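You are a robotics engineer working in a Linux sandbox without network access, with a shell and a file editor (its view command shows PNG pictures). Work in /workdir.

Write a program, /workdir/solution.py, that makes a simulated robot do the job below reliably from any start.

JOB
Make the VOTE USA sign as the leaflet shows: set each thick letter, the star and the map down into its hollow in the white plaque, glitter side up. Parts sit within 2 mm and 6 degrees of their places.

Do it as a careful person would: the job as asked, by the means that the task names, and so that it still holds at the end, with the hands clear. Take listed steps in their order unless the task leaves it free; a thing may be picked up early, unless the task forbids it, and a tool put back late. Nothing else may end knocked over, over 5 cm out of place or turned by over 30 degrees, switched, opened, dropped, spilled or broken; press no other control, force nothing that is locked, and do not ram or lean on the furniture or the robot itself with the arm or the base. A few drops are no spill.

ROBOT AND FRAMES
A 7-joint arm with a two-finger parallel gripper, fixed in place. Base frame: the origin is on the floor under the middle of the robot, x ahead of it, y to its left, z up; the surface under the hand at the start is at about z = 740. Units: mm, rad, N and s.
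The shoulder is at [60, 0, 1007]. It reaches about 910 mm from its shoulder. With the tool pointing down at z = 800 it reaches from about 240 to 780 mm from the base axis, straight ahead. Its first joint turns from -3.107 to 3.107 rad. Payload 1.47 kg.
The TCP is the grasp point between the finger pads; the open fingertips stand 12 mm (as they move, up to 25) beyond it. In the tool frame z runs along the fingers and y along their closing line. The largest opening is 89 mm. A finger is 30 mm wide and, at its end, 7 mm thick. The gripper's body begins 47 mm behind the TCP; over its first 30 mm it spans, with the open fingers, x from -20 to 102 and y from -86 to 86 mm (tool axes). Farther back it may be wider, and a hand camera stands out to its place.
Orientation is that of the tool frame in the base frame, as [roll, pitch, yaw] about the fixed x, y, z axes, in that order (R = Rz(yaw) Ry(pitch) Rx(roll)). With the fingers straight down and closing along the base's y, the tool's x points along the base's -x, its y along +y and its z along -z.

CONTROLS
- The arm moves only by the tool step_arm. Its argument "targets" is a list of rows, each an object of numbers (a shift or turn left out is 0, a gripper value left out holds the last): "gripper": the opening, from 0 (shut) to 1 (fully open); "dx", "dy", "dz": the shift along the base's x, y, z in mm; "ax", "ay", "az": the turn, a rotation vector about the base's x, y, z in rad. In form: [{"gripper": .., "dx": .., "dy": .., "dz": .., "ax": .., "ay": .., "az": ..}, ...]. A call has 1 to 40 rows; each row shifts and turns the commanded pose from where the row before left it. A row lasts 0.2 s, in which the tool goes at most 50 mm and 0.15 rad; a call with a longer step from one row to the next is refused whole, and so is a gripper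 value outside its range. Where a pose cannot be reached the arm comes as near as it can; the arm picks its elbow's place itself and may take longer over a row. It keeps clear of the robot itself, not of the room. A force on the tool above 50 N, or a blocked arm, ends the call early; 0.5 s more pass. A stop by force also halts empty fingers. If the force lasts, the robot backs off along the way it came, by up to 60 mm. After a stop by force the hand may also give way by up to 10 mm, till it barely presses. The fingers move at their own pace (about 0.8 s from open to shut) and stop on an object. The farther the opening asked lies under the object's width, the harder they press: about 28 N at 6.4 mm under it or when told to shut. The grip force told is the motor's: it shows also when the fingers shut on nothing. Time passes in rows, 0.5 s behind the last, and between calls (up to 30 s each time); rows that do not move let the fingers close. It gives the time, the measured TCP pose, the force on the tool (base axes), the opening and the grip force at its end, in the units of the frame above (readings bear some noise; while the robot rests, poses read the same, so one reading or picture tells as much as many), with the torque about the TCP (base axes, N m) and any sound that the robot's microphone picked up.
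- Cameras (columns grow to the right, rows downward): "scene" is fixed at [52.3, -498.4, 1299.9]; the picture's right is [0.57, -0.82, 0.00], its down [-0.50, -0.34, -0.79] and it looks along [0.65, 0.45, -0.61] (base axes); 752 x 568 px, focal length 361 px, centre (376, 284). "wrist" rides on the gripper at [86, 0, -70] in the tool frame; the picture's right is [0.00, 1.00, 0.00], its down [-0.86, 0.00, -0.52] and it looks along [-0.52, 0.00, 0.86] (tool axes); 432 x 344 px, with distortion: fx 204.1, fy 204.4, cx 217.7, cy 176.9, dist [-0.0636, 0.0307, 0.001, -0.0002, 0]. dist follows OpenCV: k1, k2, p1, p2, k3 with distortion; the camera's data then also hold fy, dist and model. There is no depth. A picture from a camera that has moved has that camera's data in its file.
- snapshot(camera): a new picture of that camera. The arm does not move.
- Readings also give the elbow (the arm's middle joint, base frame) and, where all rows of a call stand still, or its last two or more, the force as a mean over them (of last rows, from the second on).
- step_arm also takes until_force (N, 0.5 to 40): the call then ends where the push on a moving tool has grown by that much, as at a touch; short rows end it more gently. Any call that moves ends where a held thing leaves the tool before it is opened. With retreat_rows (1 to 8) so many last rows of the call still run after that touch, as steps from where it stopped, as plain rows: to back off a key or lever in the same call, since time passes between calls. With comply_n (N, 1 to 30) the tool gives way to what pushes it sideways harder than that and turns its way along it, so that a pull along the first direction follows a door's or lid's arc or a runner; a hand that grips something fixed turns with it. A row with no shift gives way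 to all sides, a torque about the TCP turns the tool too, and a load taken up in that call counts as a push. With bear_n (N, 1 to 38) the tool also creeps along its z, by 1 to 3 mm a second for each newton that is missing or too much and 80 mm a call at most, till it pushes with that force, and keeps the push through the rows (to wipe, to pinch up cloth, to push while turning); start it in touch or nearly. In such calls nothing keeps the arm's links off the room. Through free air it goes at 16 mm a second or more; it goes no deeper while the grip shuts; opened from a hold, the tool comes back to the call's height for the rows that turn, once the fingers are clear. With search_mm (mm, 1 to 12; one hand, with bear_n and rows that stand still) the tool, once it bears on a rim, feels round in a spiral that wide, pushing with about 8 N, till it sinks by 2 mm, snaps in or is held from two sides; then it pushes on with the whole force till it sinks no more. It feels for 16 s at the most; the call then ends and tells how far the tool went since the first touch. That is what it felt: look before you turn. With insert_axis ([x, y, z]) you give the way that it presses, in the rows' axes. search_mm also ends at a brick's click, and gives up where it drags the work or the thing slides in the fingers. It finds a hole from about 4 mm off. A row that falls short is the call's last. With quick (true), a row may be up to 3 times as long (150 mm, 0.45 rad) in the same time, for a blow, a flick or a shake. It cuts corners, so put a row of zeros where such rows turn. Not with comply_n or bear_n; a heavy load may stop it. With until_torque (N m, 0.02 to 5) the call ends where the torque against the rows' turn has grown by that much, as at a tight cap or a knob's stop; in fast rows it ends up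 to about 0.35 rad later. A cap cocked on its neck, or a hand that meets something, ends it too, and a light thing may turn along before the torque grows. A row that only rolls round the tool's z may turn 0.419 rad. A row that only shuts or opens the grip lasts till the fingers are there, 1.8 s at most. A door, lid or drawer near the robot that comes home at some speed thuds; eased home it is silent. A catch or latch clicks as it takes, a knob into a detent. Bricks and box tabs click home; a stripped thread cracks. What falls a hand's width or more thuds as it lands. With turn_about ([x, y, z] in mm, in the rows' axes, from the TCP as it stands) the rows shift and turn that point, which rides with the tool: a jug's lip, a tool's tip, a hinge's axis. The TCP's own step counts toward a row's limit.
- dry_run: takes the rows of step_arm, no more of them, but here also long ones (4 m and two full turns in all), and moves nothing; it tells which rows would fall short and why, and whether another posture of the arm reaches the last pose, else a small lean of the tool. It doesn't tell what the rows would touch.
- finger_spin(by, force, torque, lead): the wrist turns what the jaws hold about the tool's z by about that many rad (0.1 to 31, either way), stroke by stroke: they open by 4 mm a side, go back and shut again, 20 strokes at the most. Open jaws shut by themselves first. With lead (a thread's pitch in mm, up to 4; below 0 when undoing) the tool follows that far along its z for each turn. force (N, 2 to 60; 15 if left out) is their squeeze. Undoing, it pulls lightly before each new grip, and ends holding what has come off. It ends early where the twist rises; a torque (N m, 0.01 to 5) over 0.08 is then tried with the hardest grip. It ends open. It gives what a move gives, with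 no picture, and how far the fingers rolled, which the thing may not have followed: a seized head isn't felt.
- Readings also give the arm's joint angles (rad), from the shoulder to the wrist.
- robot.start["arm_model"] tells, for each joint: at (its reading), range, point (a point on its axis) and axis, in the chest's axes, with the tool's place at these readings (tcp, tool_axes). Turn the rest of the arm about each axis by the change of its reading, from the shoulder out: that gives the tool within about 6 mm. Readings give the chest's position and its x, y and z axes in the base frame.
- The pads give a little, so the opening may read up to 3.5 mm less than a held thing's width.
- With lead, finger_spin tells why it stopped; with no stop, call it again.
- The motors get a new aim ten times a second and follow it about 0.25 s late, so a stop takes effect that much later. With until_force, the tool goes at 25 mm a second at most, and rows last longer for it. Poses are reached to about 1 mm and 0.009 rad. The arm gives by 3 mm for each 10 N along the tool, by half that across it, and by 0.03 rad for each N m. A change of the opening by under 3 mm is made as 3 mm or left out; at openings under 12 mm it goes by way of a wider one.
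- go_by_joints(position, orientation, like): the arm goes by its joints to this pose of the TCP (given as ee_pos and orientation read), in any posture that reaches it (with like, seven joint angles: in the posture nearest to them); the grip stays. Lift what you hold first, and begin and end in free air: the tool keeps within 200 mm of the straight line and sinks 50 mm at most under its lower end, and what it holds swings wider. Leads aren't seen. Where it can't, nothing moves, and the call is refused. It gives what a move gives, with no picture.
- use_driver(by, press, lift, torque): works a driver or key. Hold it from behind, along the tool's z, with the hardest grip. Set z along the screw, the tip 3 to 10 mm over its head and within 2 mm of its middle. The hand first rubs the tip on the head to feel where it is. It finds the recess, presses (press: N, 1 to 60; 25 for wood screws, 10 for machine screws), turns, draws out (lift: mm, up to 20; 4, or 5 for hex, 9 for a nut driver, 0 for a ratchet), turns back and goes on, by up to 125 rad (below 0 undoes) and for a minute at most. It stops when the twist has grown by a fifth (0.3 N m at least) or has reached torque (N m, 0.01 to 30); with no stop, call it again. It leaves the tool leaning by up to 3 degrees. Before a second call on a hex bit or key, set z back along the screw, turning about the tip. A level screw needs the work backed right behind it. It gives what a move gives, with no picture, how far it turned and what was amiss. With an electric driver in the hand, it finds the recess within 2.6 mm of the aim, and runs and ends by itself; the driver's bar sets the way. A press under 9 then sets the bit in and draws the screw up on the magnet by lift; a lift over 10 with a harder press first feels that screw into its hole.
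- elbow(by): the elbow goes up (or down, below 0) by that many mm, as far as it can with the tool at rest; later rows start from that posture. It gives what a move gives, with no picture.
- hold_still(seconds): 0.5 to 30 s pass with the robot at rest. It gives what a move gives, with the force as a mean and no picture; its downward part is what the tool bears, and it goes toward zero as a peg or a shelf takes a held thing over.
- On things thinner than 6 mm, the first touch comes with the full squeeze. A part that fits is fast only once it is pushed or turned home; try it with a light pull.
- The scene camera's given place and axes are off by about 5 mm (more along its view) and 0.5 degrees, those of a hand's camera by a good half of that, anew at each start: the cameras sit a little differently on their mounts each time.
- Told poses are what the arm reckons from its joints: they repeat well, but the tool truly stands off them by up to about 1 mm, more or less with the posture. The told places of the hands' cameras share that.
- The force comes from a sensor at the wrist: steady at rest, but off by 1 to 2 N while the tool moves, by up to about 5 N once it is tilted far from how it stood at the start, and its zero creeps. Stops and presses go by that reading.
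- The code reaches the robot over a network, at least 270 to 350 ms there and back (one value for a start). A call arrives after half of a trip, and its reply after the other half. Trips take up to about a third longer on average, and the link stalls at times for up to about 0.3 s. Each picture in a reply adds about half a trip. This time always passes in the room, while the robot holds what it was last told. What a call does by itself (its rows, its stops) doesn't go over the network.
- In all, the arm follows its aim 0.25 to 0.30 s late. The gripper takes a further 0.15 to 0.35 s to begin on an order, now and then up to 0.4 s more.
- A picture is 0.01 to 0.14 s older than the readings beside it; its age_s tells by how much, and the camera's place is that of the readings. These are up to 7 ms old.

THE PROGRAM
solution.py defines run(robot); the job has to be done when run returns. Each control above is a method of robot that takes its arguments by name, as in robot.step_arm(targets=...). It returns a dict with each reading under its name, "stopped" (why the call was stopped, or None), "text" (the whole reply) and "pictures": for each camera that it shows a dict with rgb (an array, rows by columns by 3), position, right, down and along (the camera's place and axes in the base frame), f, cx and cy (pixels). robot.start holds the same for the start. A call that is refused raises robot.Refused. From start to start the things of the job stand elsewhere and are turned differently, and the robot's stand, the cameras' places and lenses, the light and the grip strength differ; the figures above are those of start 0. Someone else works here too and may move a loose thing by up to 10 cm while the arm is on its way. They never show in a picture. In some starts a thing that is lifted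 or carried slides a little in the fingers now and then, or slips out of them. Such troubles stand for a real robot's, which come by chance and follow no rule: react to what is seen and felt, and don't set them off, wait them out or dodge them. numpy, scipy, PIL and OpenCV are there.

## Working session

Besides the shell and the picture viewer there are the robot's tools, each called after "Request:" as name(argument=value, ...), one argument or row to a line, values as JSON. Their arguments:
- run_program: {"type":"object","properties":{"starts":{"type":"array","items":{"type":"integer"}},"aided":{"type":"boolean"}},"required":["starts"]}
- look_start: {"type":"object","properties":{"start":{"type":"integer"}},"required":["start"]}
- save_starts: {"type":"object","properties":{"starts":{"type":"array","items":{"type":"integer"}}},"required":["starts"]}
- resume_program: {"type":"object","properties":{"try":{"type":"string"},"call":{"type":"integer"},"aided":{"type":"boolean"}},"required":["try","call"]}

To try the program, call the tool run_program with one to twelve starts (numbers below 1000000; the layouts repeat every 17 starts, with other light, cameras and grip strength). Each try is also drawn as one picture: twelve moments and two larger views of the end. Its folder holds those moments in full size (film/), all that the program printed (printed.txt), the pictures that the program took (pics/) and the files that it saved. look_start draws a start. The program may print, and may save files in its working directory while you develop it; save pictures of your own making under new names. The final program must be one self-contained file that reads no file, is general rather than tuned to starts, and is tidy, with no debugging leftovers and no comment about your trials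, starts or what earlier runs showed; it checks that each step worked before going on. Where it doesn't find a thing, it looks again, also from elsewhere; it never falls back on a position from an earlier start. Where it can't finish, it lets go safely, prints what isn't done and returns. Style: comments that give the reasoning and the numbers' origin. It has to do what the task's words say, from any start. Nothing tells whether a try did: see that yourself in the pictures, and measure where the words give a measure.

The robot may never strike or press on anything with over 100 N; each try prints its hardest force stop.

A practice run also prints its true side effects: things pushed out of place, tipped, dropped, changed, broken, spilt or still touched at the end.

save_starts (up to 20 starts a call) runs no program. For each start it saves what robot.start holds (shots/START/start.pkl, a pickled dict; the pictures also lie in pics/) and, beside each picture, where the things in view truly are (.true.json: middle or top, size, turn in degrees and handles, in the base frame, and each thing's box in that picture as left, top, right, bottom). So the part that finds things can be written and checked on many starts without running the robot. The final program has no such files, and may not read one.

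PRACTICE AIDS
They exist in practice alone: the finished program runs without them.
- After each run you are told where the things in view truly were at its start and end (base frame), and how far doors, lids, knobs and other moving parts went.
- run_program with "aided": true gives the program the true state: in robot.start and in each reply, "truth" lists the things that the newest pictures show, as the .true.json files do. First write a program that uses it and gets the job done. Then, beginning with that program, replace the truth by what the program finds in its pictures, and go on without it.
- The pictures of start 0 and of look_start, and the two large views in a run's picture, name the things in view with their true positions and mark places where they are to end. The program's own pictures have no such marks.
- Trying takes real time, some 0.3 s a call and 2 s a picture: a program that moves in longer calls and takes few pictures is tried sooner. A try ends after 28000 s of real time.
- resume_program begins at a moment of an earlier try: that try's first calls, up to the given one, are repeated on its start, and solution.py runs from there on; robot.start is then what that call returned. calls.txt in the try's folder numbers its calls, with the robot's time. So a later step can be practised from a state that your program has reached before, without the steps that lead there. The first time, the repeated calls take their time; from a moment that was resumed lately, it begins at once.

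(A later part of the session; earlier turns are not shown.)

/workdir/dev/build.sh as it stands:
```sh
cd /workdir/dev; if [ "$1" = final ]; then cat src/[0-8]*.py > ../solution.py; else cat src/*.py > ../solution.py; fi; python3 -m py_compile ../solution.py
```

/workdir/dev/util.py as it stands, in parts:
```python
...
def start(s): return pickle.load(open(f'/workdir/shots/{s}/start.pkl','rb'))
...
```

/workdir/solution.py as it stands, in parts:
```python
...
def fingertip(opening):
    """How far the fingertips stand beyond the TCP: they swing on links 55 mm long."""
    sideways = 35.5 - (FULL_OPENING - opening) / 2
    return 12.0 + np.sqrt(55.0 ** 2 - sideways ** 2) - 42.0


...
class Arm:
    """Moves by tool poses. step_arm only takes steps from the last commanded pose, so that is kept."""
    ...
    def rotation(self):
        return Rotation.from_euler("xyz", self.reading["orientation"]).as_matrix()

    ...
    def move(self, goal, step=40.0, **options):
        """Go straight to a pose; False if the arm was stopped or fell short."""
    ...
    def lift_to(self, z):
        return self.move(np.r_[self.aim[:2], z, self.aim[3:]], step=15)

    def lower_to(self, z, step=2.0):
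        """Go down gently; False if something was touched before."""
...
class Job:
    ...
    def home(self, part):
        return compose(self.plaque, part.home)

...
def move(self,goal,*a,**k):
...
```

```bash
cd /workdir && for d in runs/026_*; do echo == $d; grep -v '#' $d/notes.txt | grep -E 'DROP|push_over|BODY|turn_up|SLIP|FALLEN|rescue|retrieve|catch|END|insert' | grep -v TOUCH | cut -c1-150; done
```

```text
== runs/026_start12
  157    catch V V True
  197 DROP V flip
  222 FALLEN V ([338.0, -331.0, 748.0], -159.0, 180)
  222 BODY V 130 4 ([338.0, -331.0, 748.0], 180) -> [ 338. -331.  750.] 175 s0.62
  271 BODY V 25 5 ([338.0, -331.0, 748.0], 180) -> [ 339. -330.  748.] 179 s0.62
  294 SLIP V lift_to/lift/catch [ 333.7  -331.5   828.9    -2.76   -0.58] 25.8 stopped in row 5: the held thing left the tool; the commanded pose is n
  320 FALLEN V ([343.0, -330.0, 748.0], -173.0, 180)
  320 BODY V 130 4 ([343.0, -330.0, 748.0], 180) -> [ 345. -329.  749.] 175 s0.60
  372 BODY V 25 5 ([343.0, -330.0, 748.0], 180) -> [ 344. -330.  749.] 178 s0.60
  398    catch V V True
  415 STOP lower_to/turn_up/fetch [ 1.03 -0.61  8.27  0.   -0.  ] [-0.4, 0.5, 0.4] 39.9 stopped in row 36: the force on the tool changed by as much as
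  418    turn_up V True
  418    rescue V True
  439 FALLEN V ([330.0, -348.0, 752.0], -47.0, 90)
  439 BODY V 130 4 ([330.0, -348.0, 752.0], 90) -> [ 334. -346.  753.] 104 s0.52
  491 BODY V 25 5 ([330.0, -348.0, 752.0], 90) -> [ 332. -348.  752.] 90 s0.55
  513    catch V slab True
  529 STOP lower_to/turn_up/fetch [ 0.   -0.4  30.77  0.    0.  ] [-0.3, -0.1, 1.1] 16.0 stopped in row 23: the force on the tool changed by as much a
  547    turn_up V True
  547    rescue V True
  556    rescue V True
  630    insert True
  694    insert True
  757    insert True
  793    catch E E True
  836 DROP E flip
  856 FALLEN E ([462.0, -253.0, 748.0], -13.0, 180)
  856 BODY E 130 4 ([462.0, -253.0, 748.0], 180) -> [ 462. -253.  749.] 179 s0.71
  898 BODY E 25 5 ([462.0, -253.0, 748.0], 180) -> [ 462. -253.  749.] 179 s0.65
  932    catch E E True
  946 STOP lower_to/turn_up/fetch [0.4  0.   8.47 0.   0.  ] [-0.5, 0.3, 0.5] 28.1 stopped in row 34: the force on the tool changed by as much as was 
  949    turn_up E True
  949    rescue E True
  968 FALLEN E ([458.0, -272.0, 760.0], -17.0, 90)
  968 BODY E 130 4 ([458.0, -272.0, 760.0], 90) -> [ 459. -271.  761.] 88 s0.47
 1008 BODY E 25 5 ([458.0, -272.0, 760.0], 90) -> [ 458. -271.  760.] 90 s0.52
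 1032    catch E slab True
 1043 STOP lower_to/turn_up/fetch [ 1.46  0.21 28.07  0.01 -0.  ] [-0.5, -0.1, 0.6] 16.0 stopped in row 25: the force on the tool changed by as much a
 1061    turn_up E True
 1061    rescue E True
 1070    rescue E True
 1109    insert True
 1159    insert True
 1227    insert True
 1265    catch A A True
 1303 DROP A flip
 1323 FALLEN A ([371.0, -405.0, 748.0], 42.0, 180)
 1323 BODY A 130 4 ([371.0, -405.0, 748.0], 180) -> [ 372. -405.  749.] 178 s0.66
 1374 BODY A 25 5 ([371.0, -405.0, 748.0], 180) -> [ 371. -405.  749.] 178 s0.67
 1398    catch A A True
 1413 STOP lower_to/turn_up/fetch [ 0.4   0.    7.67 -0.   -0.  ] [-0.6, -0.1, -0.2] 41.0 stopped in row 34: the force on the tool changed by as much 
 1416    turn_up A True
 1416    rescue A True
 1436 FALLEN A ([384.0, -403.0, 760.0], 103.0, 90)
 1436 BODY A 130 4 ([384.0, -403.0, 760.0], 90) -> [ 384. -403.  762.] 91 s0.53
 1483 BODY A 25 5 ([384.0, -403.0, 760.0], 90) -> [ 385. -403.  760.] 90 s0.56
 1502    catch A slab True
 1509 STOP lower_to/turn_up/fetch [ 0.83  0.44 27.67  0.   -0.  ] [-0.3, 0.2, -0.9] 16.0 stopped in row 25: the force on the tool changed by as much a
 1528    turn_up A True
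 1528    rescue A True
 1540    rescue A True
 1581    insert True
 1625 SLIP star go/travel/insert [ 490.7 -313.6  810.6    1.4   -0. ] 16.7 stopped in row 9: the held thing left the tool; the commanded pose is now t
 1640    rescue star True
 1690    insert True
 1748    insert True
 1764 END VOTEUSAstarmap 758.13 cpu 261.51
== runs/026_start7
  190 SLIP V lift_to/lift/pick [287.2 239.5 809.8  -0.3   0. ] 22.3 stopped in row 4: the held thing left the tool; the commanded pose is now the meas
  205    rescue V True
  280    insert True
  341    insert True
  377    catch T T True
  393 DROP T stand
  402    rescue T True
  441    insert True
  524    insert False
  669    insert False
  727    insert True
  806    insert False
  812 SLIP U go/travel/set_down [295.8  286.8  809.8    1.02   0.2 ] 0.0 stopped in row 5: the held thing left the tool; the commanded pose is now the
  826    rescue U True
  902    insert True
  936    catch S S True
  952 DROP S stand
  970 FALLEN S ([411.0, 140.0, 757.0], 43.0, 90)
  970 BODY S 130 4 ([411.0, 140.0, 757.0], 90) -> [411. 141. 757.] 89 s0.54
 1008 BODY S 25 5 ([411.0, 140.0, 757.0], 90) -> [412. 140. 757.] 91 s0.58
 1031    catch S slab True
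 1040 STOP lower_to/turn_up/fetch [ 0.47 -0.38 22.57  0.   -0.01] [-0.2, 0.2, 1.0] 16.1 stopped in row 28: the force on the tool changed by as much as
 1058    turn_up S True
 1058    rescue S True
 1068    rescue S True
 1105    insert True
 1160    insert True
 1228    insert True
 1266    catch map map True
 1280 DROP map stand
 1300 FALLEN map ([554.0, 109.0, 771.0], -3.0, 90)
 1300 BODY map 130 4 ([554.0, 109.0, 771.0], 90) -> [655. 185. 771.] 115 s0.30
 1354 BODY map 25 5 ([554.0, 109.0, 771.0], 90) -> [664. 203. 762.] 107 s0.26
 1354    catch map slab False
 1354    turn_up map False
 1406 FALLEN map ([554.0, 109.0, 771.0], -3.0, 90)
 1406 BODY map 130 4 ([554.0, 109.0, 771.0], 90) -> [480. 218. 778.] 54 s0.32
 1454 BODY map 25 5 ([554.0, 109.0, 771.0], 90) -> [483. 248. 777.] 75 s0.20
 1468 FALLEN map ([554.0, 109.0, 771.0], -3.0, 90) (414 276 759 y318 l0 s0.85)
 1517    catch map map False
 1517    retrieve map False
 1517 BODY map 130 4 ([554.0, 109.0, 771.0], 90) -> [414. 430. 773.] 76 s0.20
 1541 BODY map 25 5 ([554.0, 109.0, 771.0], 90) -> [434. 409. 764.] 77 s0.28
 1541    catch map slab False
 1541    turn_up map False
 1554 FALLEN map ([554.0, 109.0, 771.0], -3.0, 90) (420 271 759 y318 l0 s0.97)
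 1576    catch map map False
 1576    retrieve map False
 1576 BODY map 130 4 ([554.0, 109.0, 771.0], 90) -> [490. 247. 773.] 100 s0.21
 1597 BODY map 25 5 ([554.0, 109.0, 771.0], 90) -> [503. 250. 762.] 96 s0.20
 1597    rescue map False
 1657 FALLEN map ([554.0, 109.0, 771.0], -3.0, 90)
 1657 BODY map 130 4 ([554.0, 109.0, 771.0], 90) -> [485. 222. 773.] 50 s0.33
 1704 BODY map 25 5 ([554.0, 109.0, 771.0], 90) -> [497. 243. 762.] 104 s0.20
 1766 FALLEN map ([554.0, 109.0, 771.0], -3.0, 90)
 1766 BODY map 130 4 ([554.0, 109.0, 771.0], 90) -> [468. 208. 779.] 126 s0.29
 1812 BODY map 25 5 ([554.0, 109.0, 771.0], 90) -> [489. 235. 762.] 101 s0.20
 1826 FALLEN map ([554.0, 109.0, 771.0], -3.0, 90) (414 276 759 y318 l0 s0.85)
 1877    catch map map False
 1877    retrieve map False
 1877 BODY map 130 4 ([554.0, 109.0, 771.0], 90) -> [414. 432. 772.] 77 s0.20
 1904 BODY map 25 5 ([554.0, 109.0, 771.0], 90) -> [430. 412. 765.] 103 s0.28
 1904    catch map slab False
 1904    turn_up map False
 1918 FALLEN map ([554.0, 109.0, 771.0], -3.0, 90) (420 271 759 y318 l0 s0.89)
 1940    catch map map False
 1940    retrieve map False
 1940 BODY map 130 4 ([554.0, 109.0, 771.0], 90) -> [488. 246. 774.] 99 s0.21
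 1963 BODY map 25 5 ([554.0, 109.0, 771.0], 90) -> [501. 250. 762.] 97 s0.20
 1963    rescue map False
 2015 END VOTEUSAstar 757.83 cpu 544.47
```

```bash
cd /workdir && awk '$1>=441 && $1<=830' runs/026_start7/notes.txt | cut -c1-150 | head -120; grep '#' runs/026_start7/notes.txt | awk '$1>=1280 && $1<=1300'; cat dev/t36.py
```

```text
  441    insert True
  451    feel 10.2
  451    is_seated T True
  456 #48 look_down/locate/attempt [516.   -21.3  809.5   -0.79   0.24]
  456    recognise (0, 'E0.95 U0.44 S0.43 A0.39')
  456    setting_grip E (array([562.94, -69.68, 771.21,   1.92,   0.  ]), np.float64(40.0), np.float64(0.0))
  468 #49 pick/attempt/attempt [563.7  -69.3  809.4    1.92  -0.01]
  468    fit pick E [ -0.09   0.79 179.87] -2.05 0.9
  476 #50 pick/attempt/attempt [562.2  -70.1  770.8    1.92  -0.01]
  476    fit pick E [  0.26  -1.25 179.62] -2.05 0.87
  480    pick E True
  487 #51 sight/insert/attempt [441.8  337.5  810.2    2.36  -0.01]
  487    hold [ 2.08  0.1  -0.01] -0.62
  492 #52 sight/insert/attempt [441.4  333.4  791.3    2.36  -0.01]
  492    hold [ 1.83  0.1  -0.01] -1.08
  496 TOUCH E 0.13 -0.38 -0.01 6.88 4 hold 2.16 -0.07 31.16 -3.1606 
  501 TOUCH E 1.17 -0.32 0.00 6.74 1 hold 2.16 -0.07 31.16 -3.1606 
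  508 TOUCH E -0.98 0.03 -0.11 7.08 3 hold 2.16 -0.07 31.16 -3.1606 
  512 TOUCH E -0.07 -0.20 1.48 7.14 1 hold 2.16 -0.07 31.16 -3.1606 
  522 TOUCH E -0.16 0.07 -1.84 8.41 6 hold 2.16 -0.07 31.16 -3.1606 
  524    insert False
  538    set_down True
  542 #53 look_down/review_plaque/attempt [339.3  296.5  959.8    0.78   0.25]
  546 #54 look_down/locate/attempt [233.   230.7  810.2    0.27   0.25]
  546    recognise (0, 'E0.95 U0.43 S0.41 A0.40 star0.27 map0.25')
  546    setting_grip E (array([295.54, 246.38, 771.21,   0.73,   0.  ]), np.float64(40.0), np.float64(0.0))
  551 #55 pick/attempt/attempt [295.1  246.2  809.6    0.73   0.  ]
  551    fit pick E [   0.41   -0.11 -179.74] -1.97 0.63
  558 #56 pick/attempt/attempt [295.4  246.3  771.1    0.73   0.  ]
  558    fit pick E [ -0.49   0.03 179.34] -1.97 0.76
  562    pick E True
  568 #57 sight/insert/attempt [438.8  335.2  809.6    2.35   0.  ]
  568    hold [ 0.7  -0.18  0.  ] -0.63
  572 #58 sight/insert/attempt [440.2  334.5  791.9    2.36   0.  ]
  572    hold [ 0.73 -0.02  0.  ] -0.99
  577 TOUCH E -0.09 -0.03 -0.22 6.10 3 hold 0.78 0.09 31.47 -3.1601 
  582 TOUCH E 0.37 0.00 -0.11 6.02 1 hold 0.78 0.09 31.47 -3.1601 
  588 TOUCH E -0.14 0.24 -0.22 6.00 3 hold 0.78 0.09 31.47 -3.1601 
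  602 TOUCH E -0.19 -0.08 1.55 6.90 8 hold 0.78 0.09 31.47 -3.1601 
  610 TOUCH E -0.39 -0.92 -1.83 5.79 4 hold 0.78 0.09 31.47 -3.1601 
  611 #59 sight/insert/attempt [441.2  335.5  791.2    2.34  -0.01]
  611    hold [ 0.99 -0.06 -0.01] -0.51
  620 TOUCH E 0.40 0.50 -0.17 5.60 5 hold 1.04 0.05 31.45 -3.1517 
  634 TOUCH E -0.08 -0.65 -0.28 6.14 8 hold 1.04 0.05 31.45 -3.1517 
  648 TOUCH E -0.33 0.81 -0.23 6.33 8 hold 1.04 0.05 31.45 -3.1517 
  656 TOUCH E 0.01 -0.92 -0.16 6.52 4 hold 1.04 0.05 31.45 -3.1517 
  667 TOUCH E 0.87 0.61 -0.05 7.92 7 hold 1.04 0.05 31.45 -3.1517 
  669    insert False
  683    set_down True
  687 #60 look_down/review_plaque/attempt [339.4  297.3  959.8    0.78   0.25]
  690 #61 look_down/locate/attempt [232.5  230.7  809.2    0.26   0.25]
  690    recognise (0, 'E0.95 U0.44 S0.42 A0.36 star0.27 map0.22')
  690    setting_grip E (array([297.2 , 248.75, 771.21,   0.72,   0.  ]), np.float64(40.0), np.float64(0.0))
  694 #62 pick/attempt/attempt [296.1  248.7  809.6    0.71  -0.  ]
  694    fit pick E [   0.82   -0.62 -179.65] -1.93 0.76
  701 #63 pick/attempt/attempt [297.2  249.   771.5    0.72  -0.  ]
  701    fit pick E [ -0.26  -0.19 179.33] -1.93 0.77
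  704    pick E True
  711 #64 sight/insert/attempt [439.5  336.2  810.2    2.35   0.  ]
  711    hold [ 0.02 -0.14  0.  ] -0.56
  715 #65 sight/insert/attempt [439.7  335.8  792.3    2.36   0.  ]
  715    hold [-0.27 -0.04 -0.  ] -0.96
  724 TOUCH E 0.08 -0.26 -0.04 0.30 5 hold -0.48 0.13 31.67 -3.1597 
  727    insert True
  736    feel 10.1
  736    is_seated E True
  749 #66 look_down/locate/attempt [746.6  116.3  809.8    0.52   0.25]
  749    recognise (1, 'U0.96 S0.38 A0.20 star0.26 map0.23')
  749    setting_grip U (array([799.34, 148.56, 773.71,   0.11,   0.2 ]), np.float64(40.1), np.float64(0.0))
  753 #67 pick/attempt/attempt [799.5  148.3  809.     0.11   0.2 ]
  753    fit pick U [4.03 0.25 0.03] -2.13 0.85
  758 #68 pick/attempt/attempt [799.6  148.9  773.2    0.11   0.2 ]
  758    fit pick U [ 3.78 -0.57 -0.71] -2.13 0.81
  762    pick U True
  772 #69 sight/insert/attempt [292.9  391.1  809.    -0.79   0.2 ]
  772    hold [0. 0. 0.] 0.0
  777 #70 sight/insert/attempt [293.6  391.4  793.7   -0.79   0.2 ]
  777    hold [0. 0. 0.] 0.0
  786 TOUCH U -0.40 -0.06 -0.14 6.99 5 hold -2.84 -0.10 33.48 0.0001 
  792 TOUCH U -0.16 -0.28 -0.08 5.01 2 hold -2.84 -0.10 33.48 0.0001 
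  805 TOUCH U 0.18 -1.11 0.39 8.04 8 hold -2.84 -0.10 33.48 0.0001 
  806    insert False
  812 SLIP U go/travel/set_down [295.8  286.8  809.8    1.02   0.2 ] 0.0 stopped in row 5: the held thing left the tool; the commanded pose is now the
  823 #71 look_down/review_plaque/rescue [354.4  286.6  981.9    1.05   0.25]
  826 #72 look_down/rescue/place [308.4  229.4  862.8    1.05   0.25]
  826    recognise (0, 'U0.93 S0.46 A0.21 star0.29 map0.22')
  826    rescue U True
  829 #73 look_down/locate/attempt [279.8  234.1  810.4    1.31   0.25]
  829    recognise (1, 'U0.95 S0.47 A0.23 star0.19 map0.28')
  829    setting_grip U None
  829    shifting_grip U (array([295.98, 297.39, 767.81,   1.06,   0.  ]), np.float64(33.0))
 1287 #110 look_down/review_plaque/rescue [386.4  278.4  982.1    1.57   0.24]
 1292 #111 look_down/rescue/place [598.4   45.2  862.5    1.57   0.26]
 1294 #112 look_down/rescue/place [554.4   89.6  861.7    1.57   0.26]
 1297 #113 look_down/rescue/place [509.3   44.4  861.9    1.57   0.26]
 1300 #114 look_down/rescue/place [554.2   -0.8  861.8    1.57   0.26]
from lib import *
ims=[]
for a in sys.argv[1:]:
    r,ids=a.split(':'); L=runlog(r)
    ims+=[bright(L[int(i)]['pic']['rgb']) for i in ids.split(',')]
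save('a.png',tile(ims,3))
```

```bash
cd /workdir/dev && python3 t36.py 026_start7:111,112,113,114,115,116 && cat src/50_parts.py
```

```text
# ---------------------------------------------------------------- seeing parts

PART_STEP = 0.06  # the least step in face_image that counts as an edge

# pose and top are those of the middle of the part's top face, lean is its rotation vector.
Sighting = collections.namedtuple("Sighting", "pose top share lean", defaults=[np.zeros(3)])

LEANS = [np.zeros(3)] + [at_height(slope * unit(angle), 0) for slope, count in ((0.35, 8), (0.7, 14))
                         for angle in np.arange(count) * 2 * np.pi / count]


class Hold(collections.namedtuple("Hold", "part origin heading opening")):
    """origin: the middle of the held part's underside, in the tool frame. heading: its yaw less the tool's."""

    def top_face(self, view):
        """The part's x, y, yaw and top at the time of this view."""
        position, rotation, _ = view.hand
        x, y, z = position + rotation @ self.origin
        return np.array([x, y, yaw_of(rotation) + self.heading, z + PART_HEIGHT])


@functools.lru_cache(16)
def part_contrast(view, gold):
    """An image that is high on a part's top. Ratios of colours take out the camera's colour cast.

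    The star and the map are hardly more coloured than the table; they stand out by being brighter
    than their own sides and the shade round their feet.
    """
    r, g, b = np.log(view.rgb + 20).transpose(2, 0, 1)
    return r + g / 2 - b if gold else 2 * r - g


def match_parts(view, parts, centre, half, top, res):
    """For each part the grid, scores and yaws of Grid.match round this centre."""
    grid = Grid(centre, half + 40, res, top)
    rises = {gold: grid.rises(view, part_contrast(view, gold), 0.1)[0] for gold in (True, False)}
    near = np.linalg.norm(grid.xy - centre[:2], axis=-1) <= half
    matches = {}
    for part in parts:
        score, yaw = grid.match(rises[part.gold], part, part.yaws)
        matches[part] = score * near, yaw
    return grid, matches


def face_image(view, part, x):
    """Linear light that is 1 on the top of a part at x (see draw_level), with the sparkle cut off.

    For gold, so much blue is taken away that the grey table and the letter's sides go to zero.
    """
    light = (view.rgb / 255) ** 2.2
    image = light[..., :2].mean(-1)
    points, normals = part.edge(2.0)
    if part.gold:
        around = draw_level(view, np.vstack([points + k * normals for k in (3, 6, 9)]), x)[None]
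        grey = np.median((sample(image, around) + 1e-3) / (sample(light[..., 2], around) + 1e-3))
        image = image - 1.1 * grey * light[..., 2]
    face = np.median(sample(image, draw_level(view, points - 2.5 * normals, x)[None]))
    return np.float32(np.minimum(image / max(face, 2e-3), 1.1))


def fit_part(views, part, pose, top, play=0.01, reaches=(4, 2, 1.5)):
    """Fit a part's top face. Its height may change by about play per pixel of error."""
    points, normals = part.edge(1.0)
    guess = np.r_[pose, top]
    shots = [(view, face_image(view, part, guess), points, normals) for view in views]
    x, counts = fit_outline(shots, draw_level, guess, [20, 20, part.turns, play], reaches, PART_STEP)
    return Sighting(x[:3], x[3], np.min(counts[:, 1] / np.maximum(counts[:, 0], len(points) / 2)))


def fit_hold(views, hold):
    """The hold as these views show it: a part shifts as the pads shut, and may slide on the way.

    Across the pads and in yaw it has little play. Against the plaque only the near edges of a pale
    part show, which makes it seem 0.7 mm farther from the camera than it is.
    """
    part = hold.part
    points, normals = part.edge(1.0)

    def top_face(view, change):
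        return hold.top_face(view) + np.r_[turned(change, yaw_of(view.hand[1])), 0]

    shots = [(view, face_image(view, part, hold.top_face(view)), points, normals) for view in views]
    change, counts = fit_outline(shots, lambda view, p, x: draw_level(view, p, top_face(view, x)),
                                 np.zeros(3), [2, 0.3, 0.02 * part.turns], (4, 2, 1.5), PART_STEP)
    if counts[:, 1].sum() < 0.3 * counts[:, 0].sum():
        return hold
    rotation = views[-1].hand[1]
    shift = turned([change[0] + (0 if part.gold else 0.7), change[1], 0], yaw_of(rotation))
    return hold._replace(origin=hold.origin + shift @ rotation, heading=hold.heading + change[2])


def match_fallen(views, part, grid):
    """Grid.match over several views. The pale parts are darker than the plaque but lighter than
    its hollows, so for them only lines count."""
    if not part.gold:
        return grid.match_lines(2 * grid.lines(views, 0.15), part, part.yaws)
    rises, seen = zip(*(grid.rises(view, part_contrast(view, True), 0.1) for view in views))
    return grid.match(np.sum(rises, 0) / (np.sum(seen, 0)[..., None] + 0.3), part, part.yaws)


def spot_fallen(views, part, centre, z, things):
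    """Sightings, the likeliest first, of a part that has fallen on one of the things; z is the table's.

    The middle of its top is then between 6 mm (leaning) and 28 mm (on seated letters) higher than
    on the table. Where a level outline matches only roughly, leaning ones are tried.
    """
    def best_of(centre, half, leans, count):
        found = []
        for top, lean in itertools.product(z + PART_HEIGHT + np.arange(6, 29, 5.5), leans):
            grid = Grid(centre, half + part.radius, 1.5, top, lean)
            score, yaw = match_fallen(views, part, grid)
            score *= np.linalg.norm(grid.xy - centre[:2], axis=-1) < half
            for shape, pose, below in things:  # it cannot lie within them
                score *= (shape.distance(grid.xy, pose) > 3) | (grid.points[..., 2] > below + 8)
            for _ in range(count):
                at = np.unravel_index(np.argmax(score), score.shape)
                found.append(Sighting(np.r_[grid.xy[at], yaw[at]], grid.points[at][2], score[at], lean))
                score[np.linalg.norm(grid.xy - grid.xy[at], axis=-1) < 18] = 0
        found.sort(key=lambda seen: -seen.share)
        return [seen for k, seen in enumerate(found)
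                if all(np.linalg.norm(seen.pose[:2] - better.pose[:2]) > 18 for better in found[:k])][:count]

    found = best_of(centre, 130, LEANS[:1], 4)
    if found[0].share < 0.75:
        found = [best_of(rough.pose, 12, LEANS, 1)[0] for rough in found]
    return sorted((seen for seen in found if seen.share > (0.65 if part.gold else 0.5)), key=lambda seen: -seen.share)


def upright(part, seen):
    """A level sighting with the same middle as a leaning one, and how much lower the part reaches."""
    axes = Rotation.from_rotvec(seen.lean).as_matrix()
    middle = np.r_[seen.pose[:2], seen.top] - axes[:, 2] * PART_HEIGHT / 2
    drop = (axes[2, 2] - 1) * PART_HEIGHT / 2 - np.min(turned(part.outer, seen.pose[2]) @ axes[2, :2])
    return seen._replace(pose=np.r_[middle[:2], seen.pose[2]], top=middle[2] + PART_HEIGHT / 2), drop
```

View /workdir/dev/a.png

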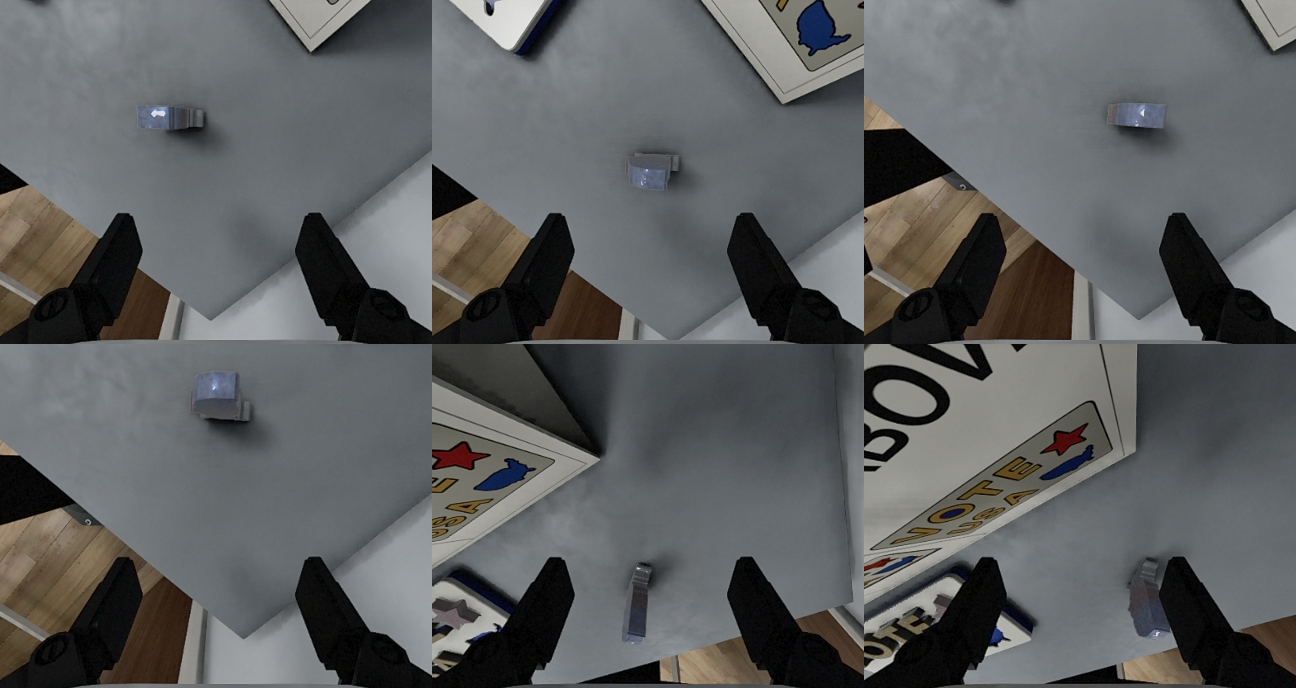

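```bash
cd /workdir/dev && cat droptest2.py && sh build.sh && cat droptest2.py >> ../solution.py && timeout 500 python3 mock.py 1 2>&1 | tail -15
```

```text
# development only: lets every part fall once on an edge (a loose part, the plaque's rim, a seated part)
_ins=Job.insert; DROPPED=set()
def insert(self,twist):
    part=self.hold.part
    if part not in DROPPED:
        DROPPED.add(part); rng=np.random.default_rng(int(self.plaque[0]*1000)+len(DROPPED))
        for _ in range(30):
            kind=rng.choice(['loose','rim','seated'],p=[.45,.4,.15])
            if kind=='loose' and self.loose: xy=list(self.loose.values())[rng.integers(len(self.loose))].pose[:2]+rng.uniform(15,28)*unit(rng.uniform(0,7))
            elif kind=='seated' and self.seated: xy=self.home(self.seated[rng.integers(len(self.seated))])[:2]+rng.uniform(15,28)*unit(rng.uniform(0,7))
            else:
                p,n=trace(PLAQUE_RIM,5); k=rng.integers(len(p)); xy=placed(p[k]+n[k]*rng.uniform(-3,12),self.plaque)
            g=self.hover(self.tool_at(np.r_[xy,self.home(part)[2]+twist+rng.uniform(-.7,.7)],752))
            if self.room.inset(xy)>60 and reachable(g) and self.room.clearance(g,45)>15 and self.travel(g):
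                note('DROP',part.name,kind,xy); self.arm.open_to(self.hold.opening+10); raise Slipped
    return _ins(self,twist)
Job.insert=insert
2 V(0.3) >-390,144 V O T E U S A star map 1s
3 V(-0.2) >-165,55 V O T E U S A DRAGstar(t0.5,[  -0. -130.],c10) star(-0.2) map 1s
4 V(-0.2) >-420,55 V O T E U S A star(-0.2) map 1s
5 V O T E U S(-0.2) A star map 1s
6 V O T E U S(0.5) >-404,145 S A star(0.2) map 1s
7 V >-495,85 V O T(0.2) E U(0.2) S A star map 1s
8 V O T E U S A star map 1s
9 V(-0.3) >-465,54 V O T(0.5) >-465,54 T E U S A star map 1s
10 V O T E U S DRAGA(t0.6,[ 40. -69.],c7) A(0.2) star map 1s
11 V O T E(0.3) >-210,159 E U S A star(0.2) map 1s
12 V O T E U S A star map 1s
13 V O T E U S A(0.8) >-435,70 A star(-0.2) map 1s
14 V O T E(-0.2) U S A star map 1s
15 V(0.2) >-465,55 V O T E U S A star map(0.5) >-315,54 map 1s
16 V O T E(-0.3) >-285,55 E U S A star map 1s
```

Request:
run_program(
  starts=[3,9,15],
  aided=true,
)

```text
start 3: the program ran to its end; ended at 1959 s after 1071 calls; force stops 0; side effects: none; picture: runs/027_start3/film.png
truly, at the start (base frame, mm): sign plaque middle [327.0, 485.0, 749.0], turned -49.0 degrees; thick v letter middle [679.0, 193.0, 748.0], turned -15.0 degrees; thick o letter middle [506.0, 266.0, 748.0], turned -40.0 degrees; thick t letter middle [260.0, 381.0, 748.0], turned -168.0 degrees; thick e letter middle [552.0, 123.0, 748.0], turned 128.0 degrees; thick u letter middle [549.0, 326.0, 748.0], turned 12.0 degrees; thick s letter middle [459.0, 350.0, 748.0], turned 9.0 degrees; thick a letter middle [416.0, 256.0, 748.0], turned 3.0 degrees; thick glitter map inlay middle [572.0, 214.0, 748.0], turned -53.0 degrees
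truly, at the end (base frame, mm): sign plaque middle [327.0, 482.0, 749.0], turned -49.0 degrees; thick v letter middle [286.0, 577.0, 760.0], turned -49.0 degrees; thick o letter middle [320.0, 539.0, 760.0], turned -167.0 degrees; thick t letter middle [352.0, 502.0, 760.0], turned -49.0 degrees; thick e letter middle [380.0, 471.0, 760.0], turned -49.0 degrees; thick u letter middle [239.0, 533.0, 760.0], turned -49.0 degrees; thick s letter middle [268.0, 501.0, 760.0], turned 132.0 degrees; thick a letter middle [300.0, 464.0, 760.0], turned -49.0 degrees; thick red star middle [412.0, 429.0, 760.0], turned 167.0 degrees; thick glitter map inlay middle [353.0, 404.0, 760.0], turned -48.0 degrees; thumb nut middle [70.0, 623.0, 746.0], turned -45.0 degrees; clamp frame middle [117.0, 739.0, 757.0], turned -43.0 degrees; frame rest middle [117.0, 739.0, 746.0], turned -45.0 degrees; sign leaflet middle [604.0, 518.0, 873.0], turned -47.0 degrees; thumb nut middle [15.0, 650.0, 746.0], turned -45.0 degrees; thumb nut middle [-12.0, 705.0, 746.0], turned -45.0 degrees
All nine parts sit in their hollows.

start 9: the program ran to its end; ended at 2230 s after 1132 calls; force stops 0; side effects: none; picture: runs/027_start9/film.png
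truly, at the start (base frame, mm): sign plaque middle [463.0, 365.0, 749.0], turned -31.0 degrees; thick v letter middle [787.0, 33.0, 748.0], turned 108.0 degrees; thick o letter middle [643.0, 12.0, 748.0], turned -6.0 degrees; thick t letter middle [866.0, 123.0, 748.0], turned 27.0 degrees; thick e letter middle [575.0, 64.0, 748.0], turned -122.0 degrees; thick u letter middle [660.0, 217.0, 748.0], turned 142.0 degrees; thick s letter middle [470.0, 163.0, 748.0], turned 120.0 degrees; thick a letter middle [633.0, 149.0, 748.0], turned -101.0 degrees; thick red star middle [716.0, 91.0, 748.0], turned -129.0 degrees; thick glitter map inlay middle [757.0, 163.0, 748.0], turned -49.0 degrees; sign leaflet middle [731.0, 395.0, 873.0], turned -44.0 degrees
truly, at the end (base frame, mm): sign plaque middle [463.0, 365.0, 749.0], turned -31.0 degrees; thick v letter middle [396.0, 443.0, 760.0], turned -31.0 degrees; thick o letter middle [439.0, 417.0, 760.0], turned -117.0 degrees; thick t letter middle [481.0, 391.0, 760.0], turned -30.0 degrees; thick e letter middle [517.0, 370.0, 760.0], turned -31.0 degrees; thick u letter middle [364.0, 387.0, 760.0], turned -31.0 degrees; thick s letter middle [401.0, 365.0, 760.0], turned -31.0 degrees; thick a letter middle [443.0, 340.0, 760.0], turned -31.0 degrees; thick red star middle [558.0, 343.0, 760.0], turned 42.0 degrees; thick glitter map inlay middle [511.0, 298.0, 760.0], turned -31.0 degrees; thumb nut middle [212.0, 481.0, 746.0], turned -45.0 degrees; clamp frame middle [258.0, 597.0, 757.0], turned -43.0 degrees; frame rest middle [258.0, 597.0, 746.0], turned -45.0 degrees; thumb nut middle [156.0, 508.0, 746.0], turned -45.0 degrees; sign leaflet middle [731.0, 395.0, 873.0], turned -44.0 degrees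; thumb nut middle [130.0, 564.0, 746.0], turned -45.0 degrees
All nine parts sit in their hollows.

start 15: the program ran to its end; ended at 3002 s after 1412 calls; force stops 0; side effects: none; picture: runs/027_start15/film.png
truly, at the start (base frame, mm): sign plaque middle [497.0, 342.0, 749.0], turned -43.0 degrees; thick v letter middle [804.0, 70.0, 748.0], turned 99.0 degrees; thick o letter middle [650.0, 40.0, 748.0], turned -9.0 degrees; thick t letter middle [696.0, 211.0, 748.0], turned -59.0 degrees; thick e letter middle [469.0, 159.0, 748.0], turned 29.0 degrees; thick u letter middle [709.0, 0.0, 748.0], turned -130.0 degrees; thick s letter middle [606.0, 171.0, 748.0], turned -35.0 degrees; thick a letter middle [552.0, 102.0, 748.0], turned -145.0 degrees; thick red star middle [727.0, 106.0, 748.0], turned -85.0 degrees; thick glitter map inlay middle [866.0, 129.0, 748.0], turned 44.0 degrees
truly, at the end (base frame, mm): sign plaque middle [497.0, 342.0, 749.0], turned -43.0 degrees; thick v letter middle [447.0, 433.0, 760.0], turned -43.0 degrees; thick o letter middle [484.0, 398.0, 760.0], turned -23.0 degrees; thick t letter middle [521.0, 365.0, 760.0], turned -43.0 degrees; thick e letter middle [296.0, 389.0, 754.0], turned -16.0 degrees; thick u letter middle [405.0, 384.0, 760.0], turned -43.0 degrees; thick s letter middle [437.0, 355.0, 760.0], turned 136.0 degrees; thick a letter middle [473.0, 322.0, 760.0], turned -43.0 degrees; thick red star middle [589.0, 302.0, 760.0], turned 137.0 degrees; thick glitter map inlay middle [532.0, 267.0, 760.0], turned -42.0 degrees; thumb nut middle [212.0, 481.0, 746.0], turned -45.0 degrees; thumb nut middle [156.0, 508.0, 746.0], turned -45.0 degrees; clamp frame middle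 [258.0, 597.0, 757.0], turned -43.0 degrees; frame rest middle [258.0, 597.0, 746.0], turned -45.0 degrees; thumb nut middle [130.0, 564.0, 746.0], turned -45.0 degrees; thumb nut middle [74.0, 590.0, 746.0], turned -45.0 degrees
Traceback (most recent call last):
  File "solution.py", line 2090, in run
    try: _run(robot)
         ~~~~^^^^^^^
  File "solution.py", line 2008, in run
    job.work()
    ~~~~~~~~^^
  File "solution.py", line 1987, in work
    self.place(part)
    ~~~~~~~~~~^^^^^^
  File "solution.py", line 1963, in place
    if not self.rescue(fallen):
           ~~~~~~~~~~~^^^^^^^^
  File "solution.py", line 2056, in g
    r=f(self,*a,**k)
  File "solution.py", line 1927, in rescue
    if views and self.fetch(part, views, centre, ruled_out):
                 ~~~~~~~~~~^^^^^^^^^^^^^^^^^^^^^^^^^^^^^^^^
  File "solution.py", line 1898, in fetch
    body = self.examine(part, xy)
  File "solution.py", line 1885, in examine
    views = [self.look_down(xy, 0, slant=0.55 * unit(self.room.table[2] + angle)) for angle in np.arange(5) * 1.26]
             ~~~~~~~~~~~~~~^^^^^^^^^^^^^^^^^^^^^^^^^^^^^^^^^^^^^^^^^^^^^^^^^^^^^^
  File "solution.py", line 1294, in look_down
    return self.arm.look()
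           ~~~~~~~~~~~~~^^
  File "solution.py", line 2028, in look
    if self.reading['time']>3000 or len(LOG)>320: raise RuntimeError('too long')
                                                  ^^^^^^^^^^^^^^^^^^^^^^^^^^^^^^
RuntimeError: too long
```

```bash
cd /workdir && for d in runs/027_*; do echo == $d; grep -v '#' $d/notes.txt | grep -E 'DROP|push_over|BODY|turn_up|SLIP|FALLEN|rescue|retrieve|catch|END|insert False|STOP' | grep -v -E 'TOUCH|STOP lower_to/turn_up' | cut -c1-170; done
```

```text
== runs/027_start15
  194 DROP V rim [483.43 255.48]
  219 FALLEN V ([477.0, 250.0, 758.0], -33.0, 32) (474 246 755 y330 l40 s0.84)
  254    catch V V True
  265    retrieve V True
  265    rescue V True
  343 DROP O rim [384.31 415.67]
  373 FALLEN O ([374.0, 428.0, 757.0], 158.0, 27) (371 429 754 y6 l20 s0.90)
  399    catch O O True
  412    retrieve O True
  412    rescue O True
  502 DROP T rim [483.35 255.81]
  526 FALLEN T ([466.0, 239.0, 751.0], -56.0, 90)
  526 BODY T 130 4 ([466.0, 239.0, 751.0], 90) -> [466. 239. 752.] 87 s0.56
  564 BODY T 25 5 ([466.0, 239.0, 751.0], 90) -> [466. 239. 752.] 88 s0.56
  591    catch T slab True
  619    turn_up T True
  619    rescue T True
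  627    rescue T True
  701 DROP E rim [389.43 418.12]
  724 FALLEN E ([336.0, 434.0, 754.0], 49.0, 90)
  724 BODY E 130 4 ([336.0, 434.0, 754.0], 90) -> [340. 432. 757.] 98 s0.46
  764 BODY E 25 5 ([336.0, 434.0, 754.0], 90) -> [337. 433. 755.] 88 s0.57
  790    catch E slab True
  820    turn_up E True
  820    rescue E True
  837 FALLEN E ([297.0, 388.0, 754.0], -18.0, 90)
  837 BODY E 130 4 ([297.0, 388.0, 754.0], 90) -> [298. 388. 752.] 165 s0.49
  877 BODY E 25 5 ([297.0, 388.0, 754.0], 90) -> [296. 387. 755.] 89 s0.55
  897    catch E slab True
  924    turn_up E True
  924    rescue E True
  942 FALLEN E ([296.0, 388.0, 754.0], -16.0, 90)
  942 BODY E 130 4 ([296.0, 388.0, 754.0], 90) -> [296. 386. 755.] 88 s0.53
  982 BODY E 25 5 ([296.0, 388.0, 754.0], 90) -> [296. 387. 754.] 91 s0.59
 1002    catch E slab True
 1030    turn_up E True
 1030    rescue E True
 1048 FALLEN E ([296.0, 388.0, 754.0], -16.0, 90)
 1048 BODY E 130 4 ([296.0, 388.0, 754.0], 90) -> [296. 386. 754.] 87 s0.54
 1091 BODY E 25 5 ([296.0, 388.0, 754.0], 90) -> [296. 386. 754.] 91 s0.58
 1111    catch E slab True
 1139    turn_up E True
 1139    rescue E True
 1156 FALLEN E ([296.0, 390.0, 754.0], -19.0, 90)
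 1156 BODY E 130 4 ([296.0, 390.0, 754.0], 90) -> [296. 388. 755.] 89 s0.54
 1198 BODY E 25 5 ([296.0, 390.0, 754.0], 90) -> [296. 389. 754.] 90 s0.59
 1219    catch E slab True
 1246    turn_up E True
 1246    rescue E True
 1264 FALLEN E ([296.0, 390.0, 754.0], -19.0, 90)
 1264 BODY E 130 4 ([296.0, 390.0, 754.0], 90) -> [296. 389. 755.] 87 s0.53
 1306 BODY E 25 5 ([296.0, 390.0, 754.0], 90) -> [296. 389. 754.] 90 s0.59
 1327    catch E slab True
 1354    turn_up E True
 1354    rescue E True
 1466 DROP U rim [625.07 278.28]
 1490 FALLEN U ([649.0, 222.0, 748.0], 66.0, 180)
 1490 BODY U 130 4 ([649.0, 222.0, 748.0], 180) -> [648. 221. 749.] 178 s0.61
 1535 BODY U 25 5 ([649.0, 222.0, 748.0], 180) -> [649. 221. 748.] 179 s0.67
 1558    catch U U True
 1574    turn_up U True
 1574    rescue U True
 1594 FALLEN U ([629.0, 85.0, 757.0], 174.0, 90)
 1594 BODY U 130 4 ([629.0, 85.0, 757.0], 90) -> [635.  82. 763.] 91 s0.51
 1644 BODY U 25 5 ([629.0, 85.0, 757.0], 90) -> [628.  84. 757.] 91 s0.55
 1666    catch U slab True
 1694    turn_up U True
 1694    rescue U True
 1704    rescue U True
 1795 DROP S seated [399.92 367.9 ]
 1820 FALLEN S ([401.0, 368.0, 776.0], -53.0, 0) (400 366 776 y126 l0 s0.86)
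 1843    catch S S True
 1858    retrieve S True
 1858    rescue S True
 1935 DROP A rim [404.44 339.47]
 1957 FALLEN A ([361.0, 307.0, 748.0], -81.0, 180)
 1957 BODY A 130 4 ([361.0, 307.0, 748.0], 180) -> [361. 306. 749.] 177 s0.73
 2001 BODY A 25 5 ([361.0, 307.0, 748.0], 180) -> [361. 306. 748.] 179 s0.64
 2029    catch A A True
 2046    turn_up A True
 2046    rescue A True
 2062 FALLEN A ([572.0, 144.0, 753.0], -2.0, 90)
 2062 BODY A 130 4 ([572.0, 144.0, 753.0], 90) -> [572. 140. 753.] 89 s0.55
 2109 BODY A 25 5 ([572.0, 144.0, 753.0], 90) -> [572. 142. 753.] 88 s0.51
 2132    catch A slab True
 2156    turn_up A True
 2156    rescue A True
 2166    rescue A True
 2254 DROP star rim [429.4  306.96]
 2276    rescue star True
 2396 DROP map loose [511.43 423.88]
 2417 FALLEN map ([521.0, 439.0, 757.0], -48.0, 26) (521 439 754 y312 l0 s0.69)
 2465    catch map map True
 2480    retrieve map True
 2480    rescue map True
 2627 FALLEN E ([298.0, 391.0, 754.0], -19.0, 90)
 2627 BODY E 130 4 ([298.0, 391.0, 754.0], 90) -> [301. 392. 757.] 158 s0.47
 2670 BODY E 25 5 ([298.0, 391.0, 754.0], 90) -> [297. 390. 755.] 89 s0.57
 2690    catch E slab True
 2719    turn_up E True
 2719    rescue E True
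 2740 FALLEN E ([297.0, 389.0, 754.0], -16.0, 90)
 2740 BODY E 130 4 ([297.0, 389.0, 754.0], 90) -> [296. 387. 754.] 87 s0.54
 2785 BODY E 25 5 ([297.0, 389.0, 754.0], 90) -> [296. 388. 754.] 89 s0.58
 2805    catch E slab True
 2835    turn_up E True
 2835    rescue E True
 2853 FALLEN E ([297.0, 388.0, 754.0], -16.0, 90)
 2853 BODY E 130 4 ([297.0, 388.0, 754.0], 90) -> [296. 386. 755.] 89 s0.54
 2897 BODY E 25 5 ([297.0, 388.0, 754.0], 90) -> [297. 387. 754.] 90 s0.58
 2918    catch E slab True
 2945    turn_up E True
 2945    rescue E True
 2963 FALLEN E ([296.0, 389.0, 754.0], -16.0, 90)
 2963 BODY E 130 4 ([296.0, 389.0, 754.0], 90) -> [296. 387. 754.] 88 s0.53
    if not self.rescue(fallen):
  File "solution.py", line 1927, in rescue
 3001 END VOTUSAstarmap 758.03 cpu 628.69
== runs/027_start3
  218 DROP V rim [451.   409.48]
  250 FALLEN V ([474.0, 382.0, 748.0], 99.0, 180)
  250 BODY V 130 4 ([474.0, 382.0, 748.0], 180) -> [474. 382. 749.] 178 s0.59
  299 BODY V 25 5 ([474.0, 382.0, 748.0], 180) -> [474. 382. 749.] 178 s0.63
  322    catch V V True
  348    turn_up V True
  348    rescue V True
  370 FALLEN V ([491.0, 180.0, 752.0], 13.0, 90) (422 253 758 y186 l40 s0.68)
  405    catch V V False
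  405    retrieve V False
  405 BODY V 130 4 ([491.0, 180.0, 752.0], 90) -> [492. 181. 753.] 94 s0.52
  438 BODY V 25 5 ([491.0, 180.0, 752.0], 90) -> [492. 178. 753.] 84 s0.47
  461    catch V slab True
  488    turn_up V True
  488    rescue V True
  498    rescue V True
  583 DROP O rim [360.97 553.13]
  609 FALLEN O ([371.0, 562.0, 757.0], -79.0, 29) (374 564 754 y6 l20 s0.87)
  630    catch O O True
  645    retrieve O True
  645    rescue O True
  721 DROP T rim [403.25 371.64]
  736    rescue T True
  828 DROP E rim [426.83 398.49]
  852 FALLEN E ([427.0, 399.0, 766.0], -25.0, 0) (426 399 765 y336 l0 s0.84)
  872    catch E E True
  885    retrieve E True
  885    rescue E True
  958 DROP U seated [333.55 525.7 ]
  982 FALLEN U ([335.0, 526.0, 776.0], -69.0, 0) (335 526 771 y294 l0 s0.81)
  998    catch U U True
 1014    retrieve U True
 1014    rescue U True
 1224    insert False
 1227 SLIP U go/travel/set_down [388.   427.4  810.6   -0.42  -0.01] 20.4 stopped in row 11: the held thing left the tool; the commanded pose is now the measured one
 1248 FALLEN U ([371.0, 436.0, 771.0], -7.0, 15) (370 433 765 y354 l0 s0.80)
 1267    catch U U True
 1284    retrieve U True
 1284    rescue U True
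 1389 DROP S loose [583.71 224.11]
 1415 FALLEN S ([582.0, 225.0, 764.0], 144.0, 0) (581 224 765 y144 l0 s0.88)
 1441    catch S S True
 1457    retrieve S True
 1457    rescue S True
 1540 DROP A rim [434.85 471.03]
 1554    rescue A True
 1621 STOP lower_to/drag/make_room [-1.07 -0.8   5.89 -0.   -0.01] [-0.2, -0.2, 2.1] 0.0 stopped in row 22: the force on the tool changed by as much as was asked; the com
 1661 SLIP star go/travel/insert [528.9  289.9  810.6    0.74  -0.21] 21.2 stopped in row 7: the held thing left the tool; the commanded pose is now the measured one
 1675    rescue star True
 1754 DROP map loose [412.29 490.88]
 1771    rescue map True
 1958 END VOTEUSAstarmap 758.33 cpu 134.02
== runs/027_start9
  202 DROP V loose [660.35  21.94]
  231 FALLEN V ([645.0, 53.0, 760.0], -4.0, 90) (634 141 759 y72 l20 s0.67)
  267    catch V V False
  267    retrieve V False
  267 BODY V 130 4 ([645.0, 53.0, 760.0], 90) -> [645.  53. 760.] 91 s0.56
  304 BODY V 25 5 ([645.0, 53.0, 760.0], 90) -> [645.  52. 760.] 90 s0.55
  327    catch V slab True
  354    turn_up V True
  354    rescue V True
  363    rescue V True
  445 DROP O rim [325.36 371.16]
  470 FALLEN O ([313.0, 363.0, 758.0], -39.0, 33) (311 360 758 y6 l40 s0.89)
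  494    catch O O True
  506    retrieve O True
  506    rescue O True
  631 DROP T rim [522.79 415.76]
  648    rescue T True
  745 FALLEN T ([501.0, 454.0, 748.0], 44.0, 180)
  745 BODY T 130 4 ([501.0, 454.0, 748.0], 180) -> [503. 455. 749.] 175 s0.62
  789 BODY T 25 5 ([501.0, 454.0, 748.0], 180) -> [502. 454. 749.] 178 s0.64
  810    catch T T True
  828    turn_up T True
  828    rescue T True
  847 FALLEN T ([554.0, 189.0, 760.0], 15.0, 90)
  847 BODY T 130 4 ([554.0, 189.0, 760.0], 90) -> [554. 187. 760.] 90 s0.54
  885 BODY T 25 5 ([554.0, 189.0, 760.0], 90) -> [554. 187. 760.] 91 s0.56
  908    catch T slab True
  940    turn_up T True
  940    rescue T True
  950    rescue T True
 1040 DROP E loose [672.64 207.59]
 1066 FALLEN E ([675.0, 214.0, 764.0], -77.0, 0) (676 213 760 y282 l0 s0.83)
 1083    catch E E True
 1100    retrieve E True
 1100    rescue E True
 1188 DROP U loose [625.1  137.31]
 1205    rescue U True
 1282 DROP S rim [355.27 444.64]
 1304 FALLEN S ([350.0, 468.0, 757.0], -111.0, 90)
 1304 BODY S 130 4 ([350.0, 468.0, 757.0], 90) -> [351. 468. 757.] 89 s0.56
 1344 BODY S 25 5 ([350.0, 468.0, 757.0], 90) -> [351. 468. 757.] 89 s0.55
 1371    catch S slab True
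 1402    turn_up S True
 1402    rescue S True
 1411    rescue S True
 1508 DROP A loose [691.7  106.58]
 1533 FALLEN A ([668.0, 147.0, 748.0], 105.0, 180)
 1533 BODY A 130 4 ([668.0, 147.0, 748.0], 180) -> [669. 146. 749.] 178 s0.67
 1591 BODY A 25 5 ([668.0, 147.0, 748.0], 180) -> [669. 146. 749.] 179 s0.62
 1616    catch A A True
 1635    turn_up A True
 1635    rescue A True
 1652 FALLEN A ([638.0, 156.0, 753.0], -178.0, 90)
 1652 BODY A 130 4 ([638.0, 156.0, 753.0], 90) -> [636. 157. 762.] 91 s0.55
 1715 BODY A 25 5 ([638.0, 156.0, 753.0], 90) -> [638. 155. 753.] 90 s0.59
 1738    catch A slab True
 1763    turn_up A True
 1763    rescue A True
 1773    rescue A True
 1870 DROP star rim [481.58 434.75]
 1887    rescue star True
 2008 DROP map seated [418.42 445.91]
 2034 FALLEN map ([416.0, 445.0, 776.0], -29.0, 0) (416 445 771 y330 l0 s0.84)
 2058    catch map map True
 2073    retrieve map True
 2073    rescue map True
 2230 END VOTEUSAstarmap 758.03 cpu 260.82
```

```bash
cd /workdir && awk '{print}' runs/027_start15/calls.txt | grep -n -E ' (9[0-2][0-9])\.[0-9] ?s' | cut -c1-200 | head -30; head -3 runs/027_start15/calls.txt | cut -c1-200; grep '#' runs/027_start15/notes.txt | awk '$1>=920 && $1<=945'
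```

```text
450:450 905.2 s step_arm
451:451 906.6 s step_arm
452:452 908.5 s step_arm
453:453 910.1 s step_arm
454:454 911.3 s step_arm
455:455 917.2 s step_arm
456:456 922.4 s step_arm
457:457 924.0 s step_arm
458:458 925.3 s step_arm
459:459 928.0 s step_arm
1 0.2 s snapshot
2 4.0 s step_arm
3 6.4 s step_arm
  930 #93 look_down/review_plaque/rescue [561.6  322.8  982.     2.88   0.25]
  933 #94 look_down/rescue/place [414.7  398.2  862.5    2.88   0.25]
  936 #95 look_down/rescue/place [369.5  442.8  862.2    2.88   0.25]
  939 #96 look_down/rescue/place [324.7  398.1  862.3    2.88   0.25]
  942 #97 look_down/rescue/place [369.4  352.9  862.     2.88   0.25]
```

```bash
cd /workdir/dev && cat > pushtest.py <<'EOF'

def run(robot):
    np.set_printoptions(suppress=True, precision=1)
    robot.start["pictures"]=robot.snapshot(camera="wrist")["pictures"]
    arm=Arm(robot); z=740.0; home=arm.aim.copy()
    def truth():
        arm.lift_to(z+110)
        t=[t for t in robot.snapshot(camera="wrist")["truth"] if ' e letter' in t['name']][0]
        return np.array(t['centre']),t['tilt'],t['yaw']
    way=arm.rotation[:2,1]
    for depth,rise,length in ((9,4,14),(5,4,14),(3,4,14),(9,10,14),(6,7,14),(2,2,14)):
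        c,tilt,yaw=truth(); print(c,tilt,yaw,'->',depth,rise,length)
        if abs(tilt-90)>20: break
        pose=np.r_[c[:2]-27*way,z+27.8-depth+fingertip(0),home[3],0]
        arm.move(np.r_[pose[:2],z+92,pose[3:]]); print(arm.lower_to(pose[2]), arm.position-pose[:3])
        print(arm.move(pose+np.r_[(27+length)*way,rise,0,0],step=2,until_force=7))
        way=-way
    print(truth())
EOF
sh build.sh final; cat pushtest.py >> ../solution.py
```

```text
(no output)
```

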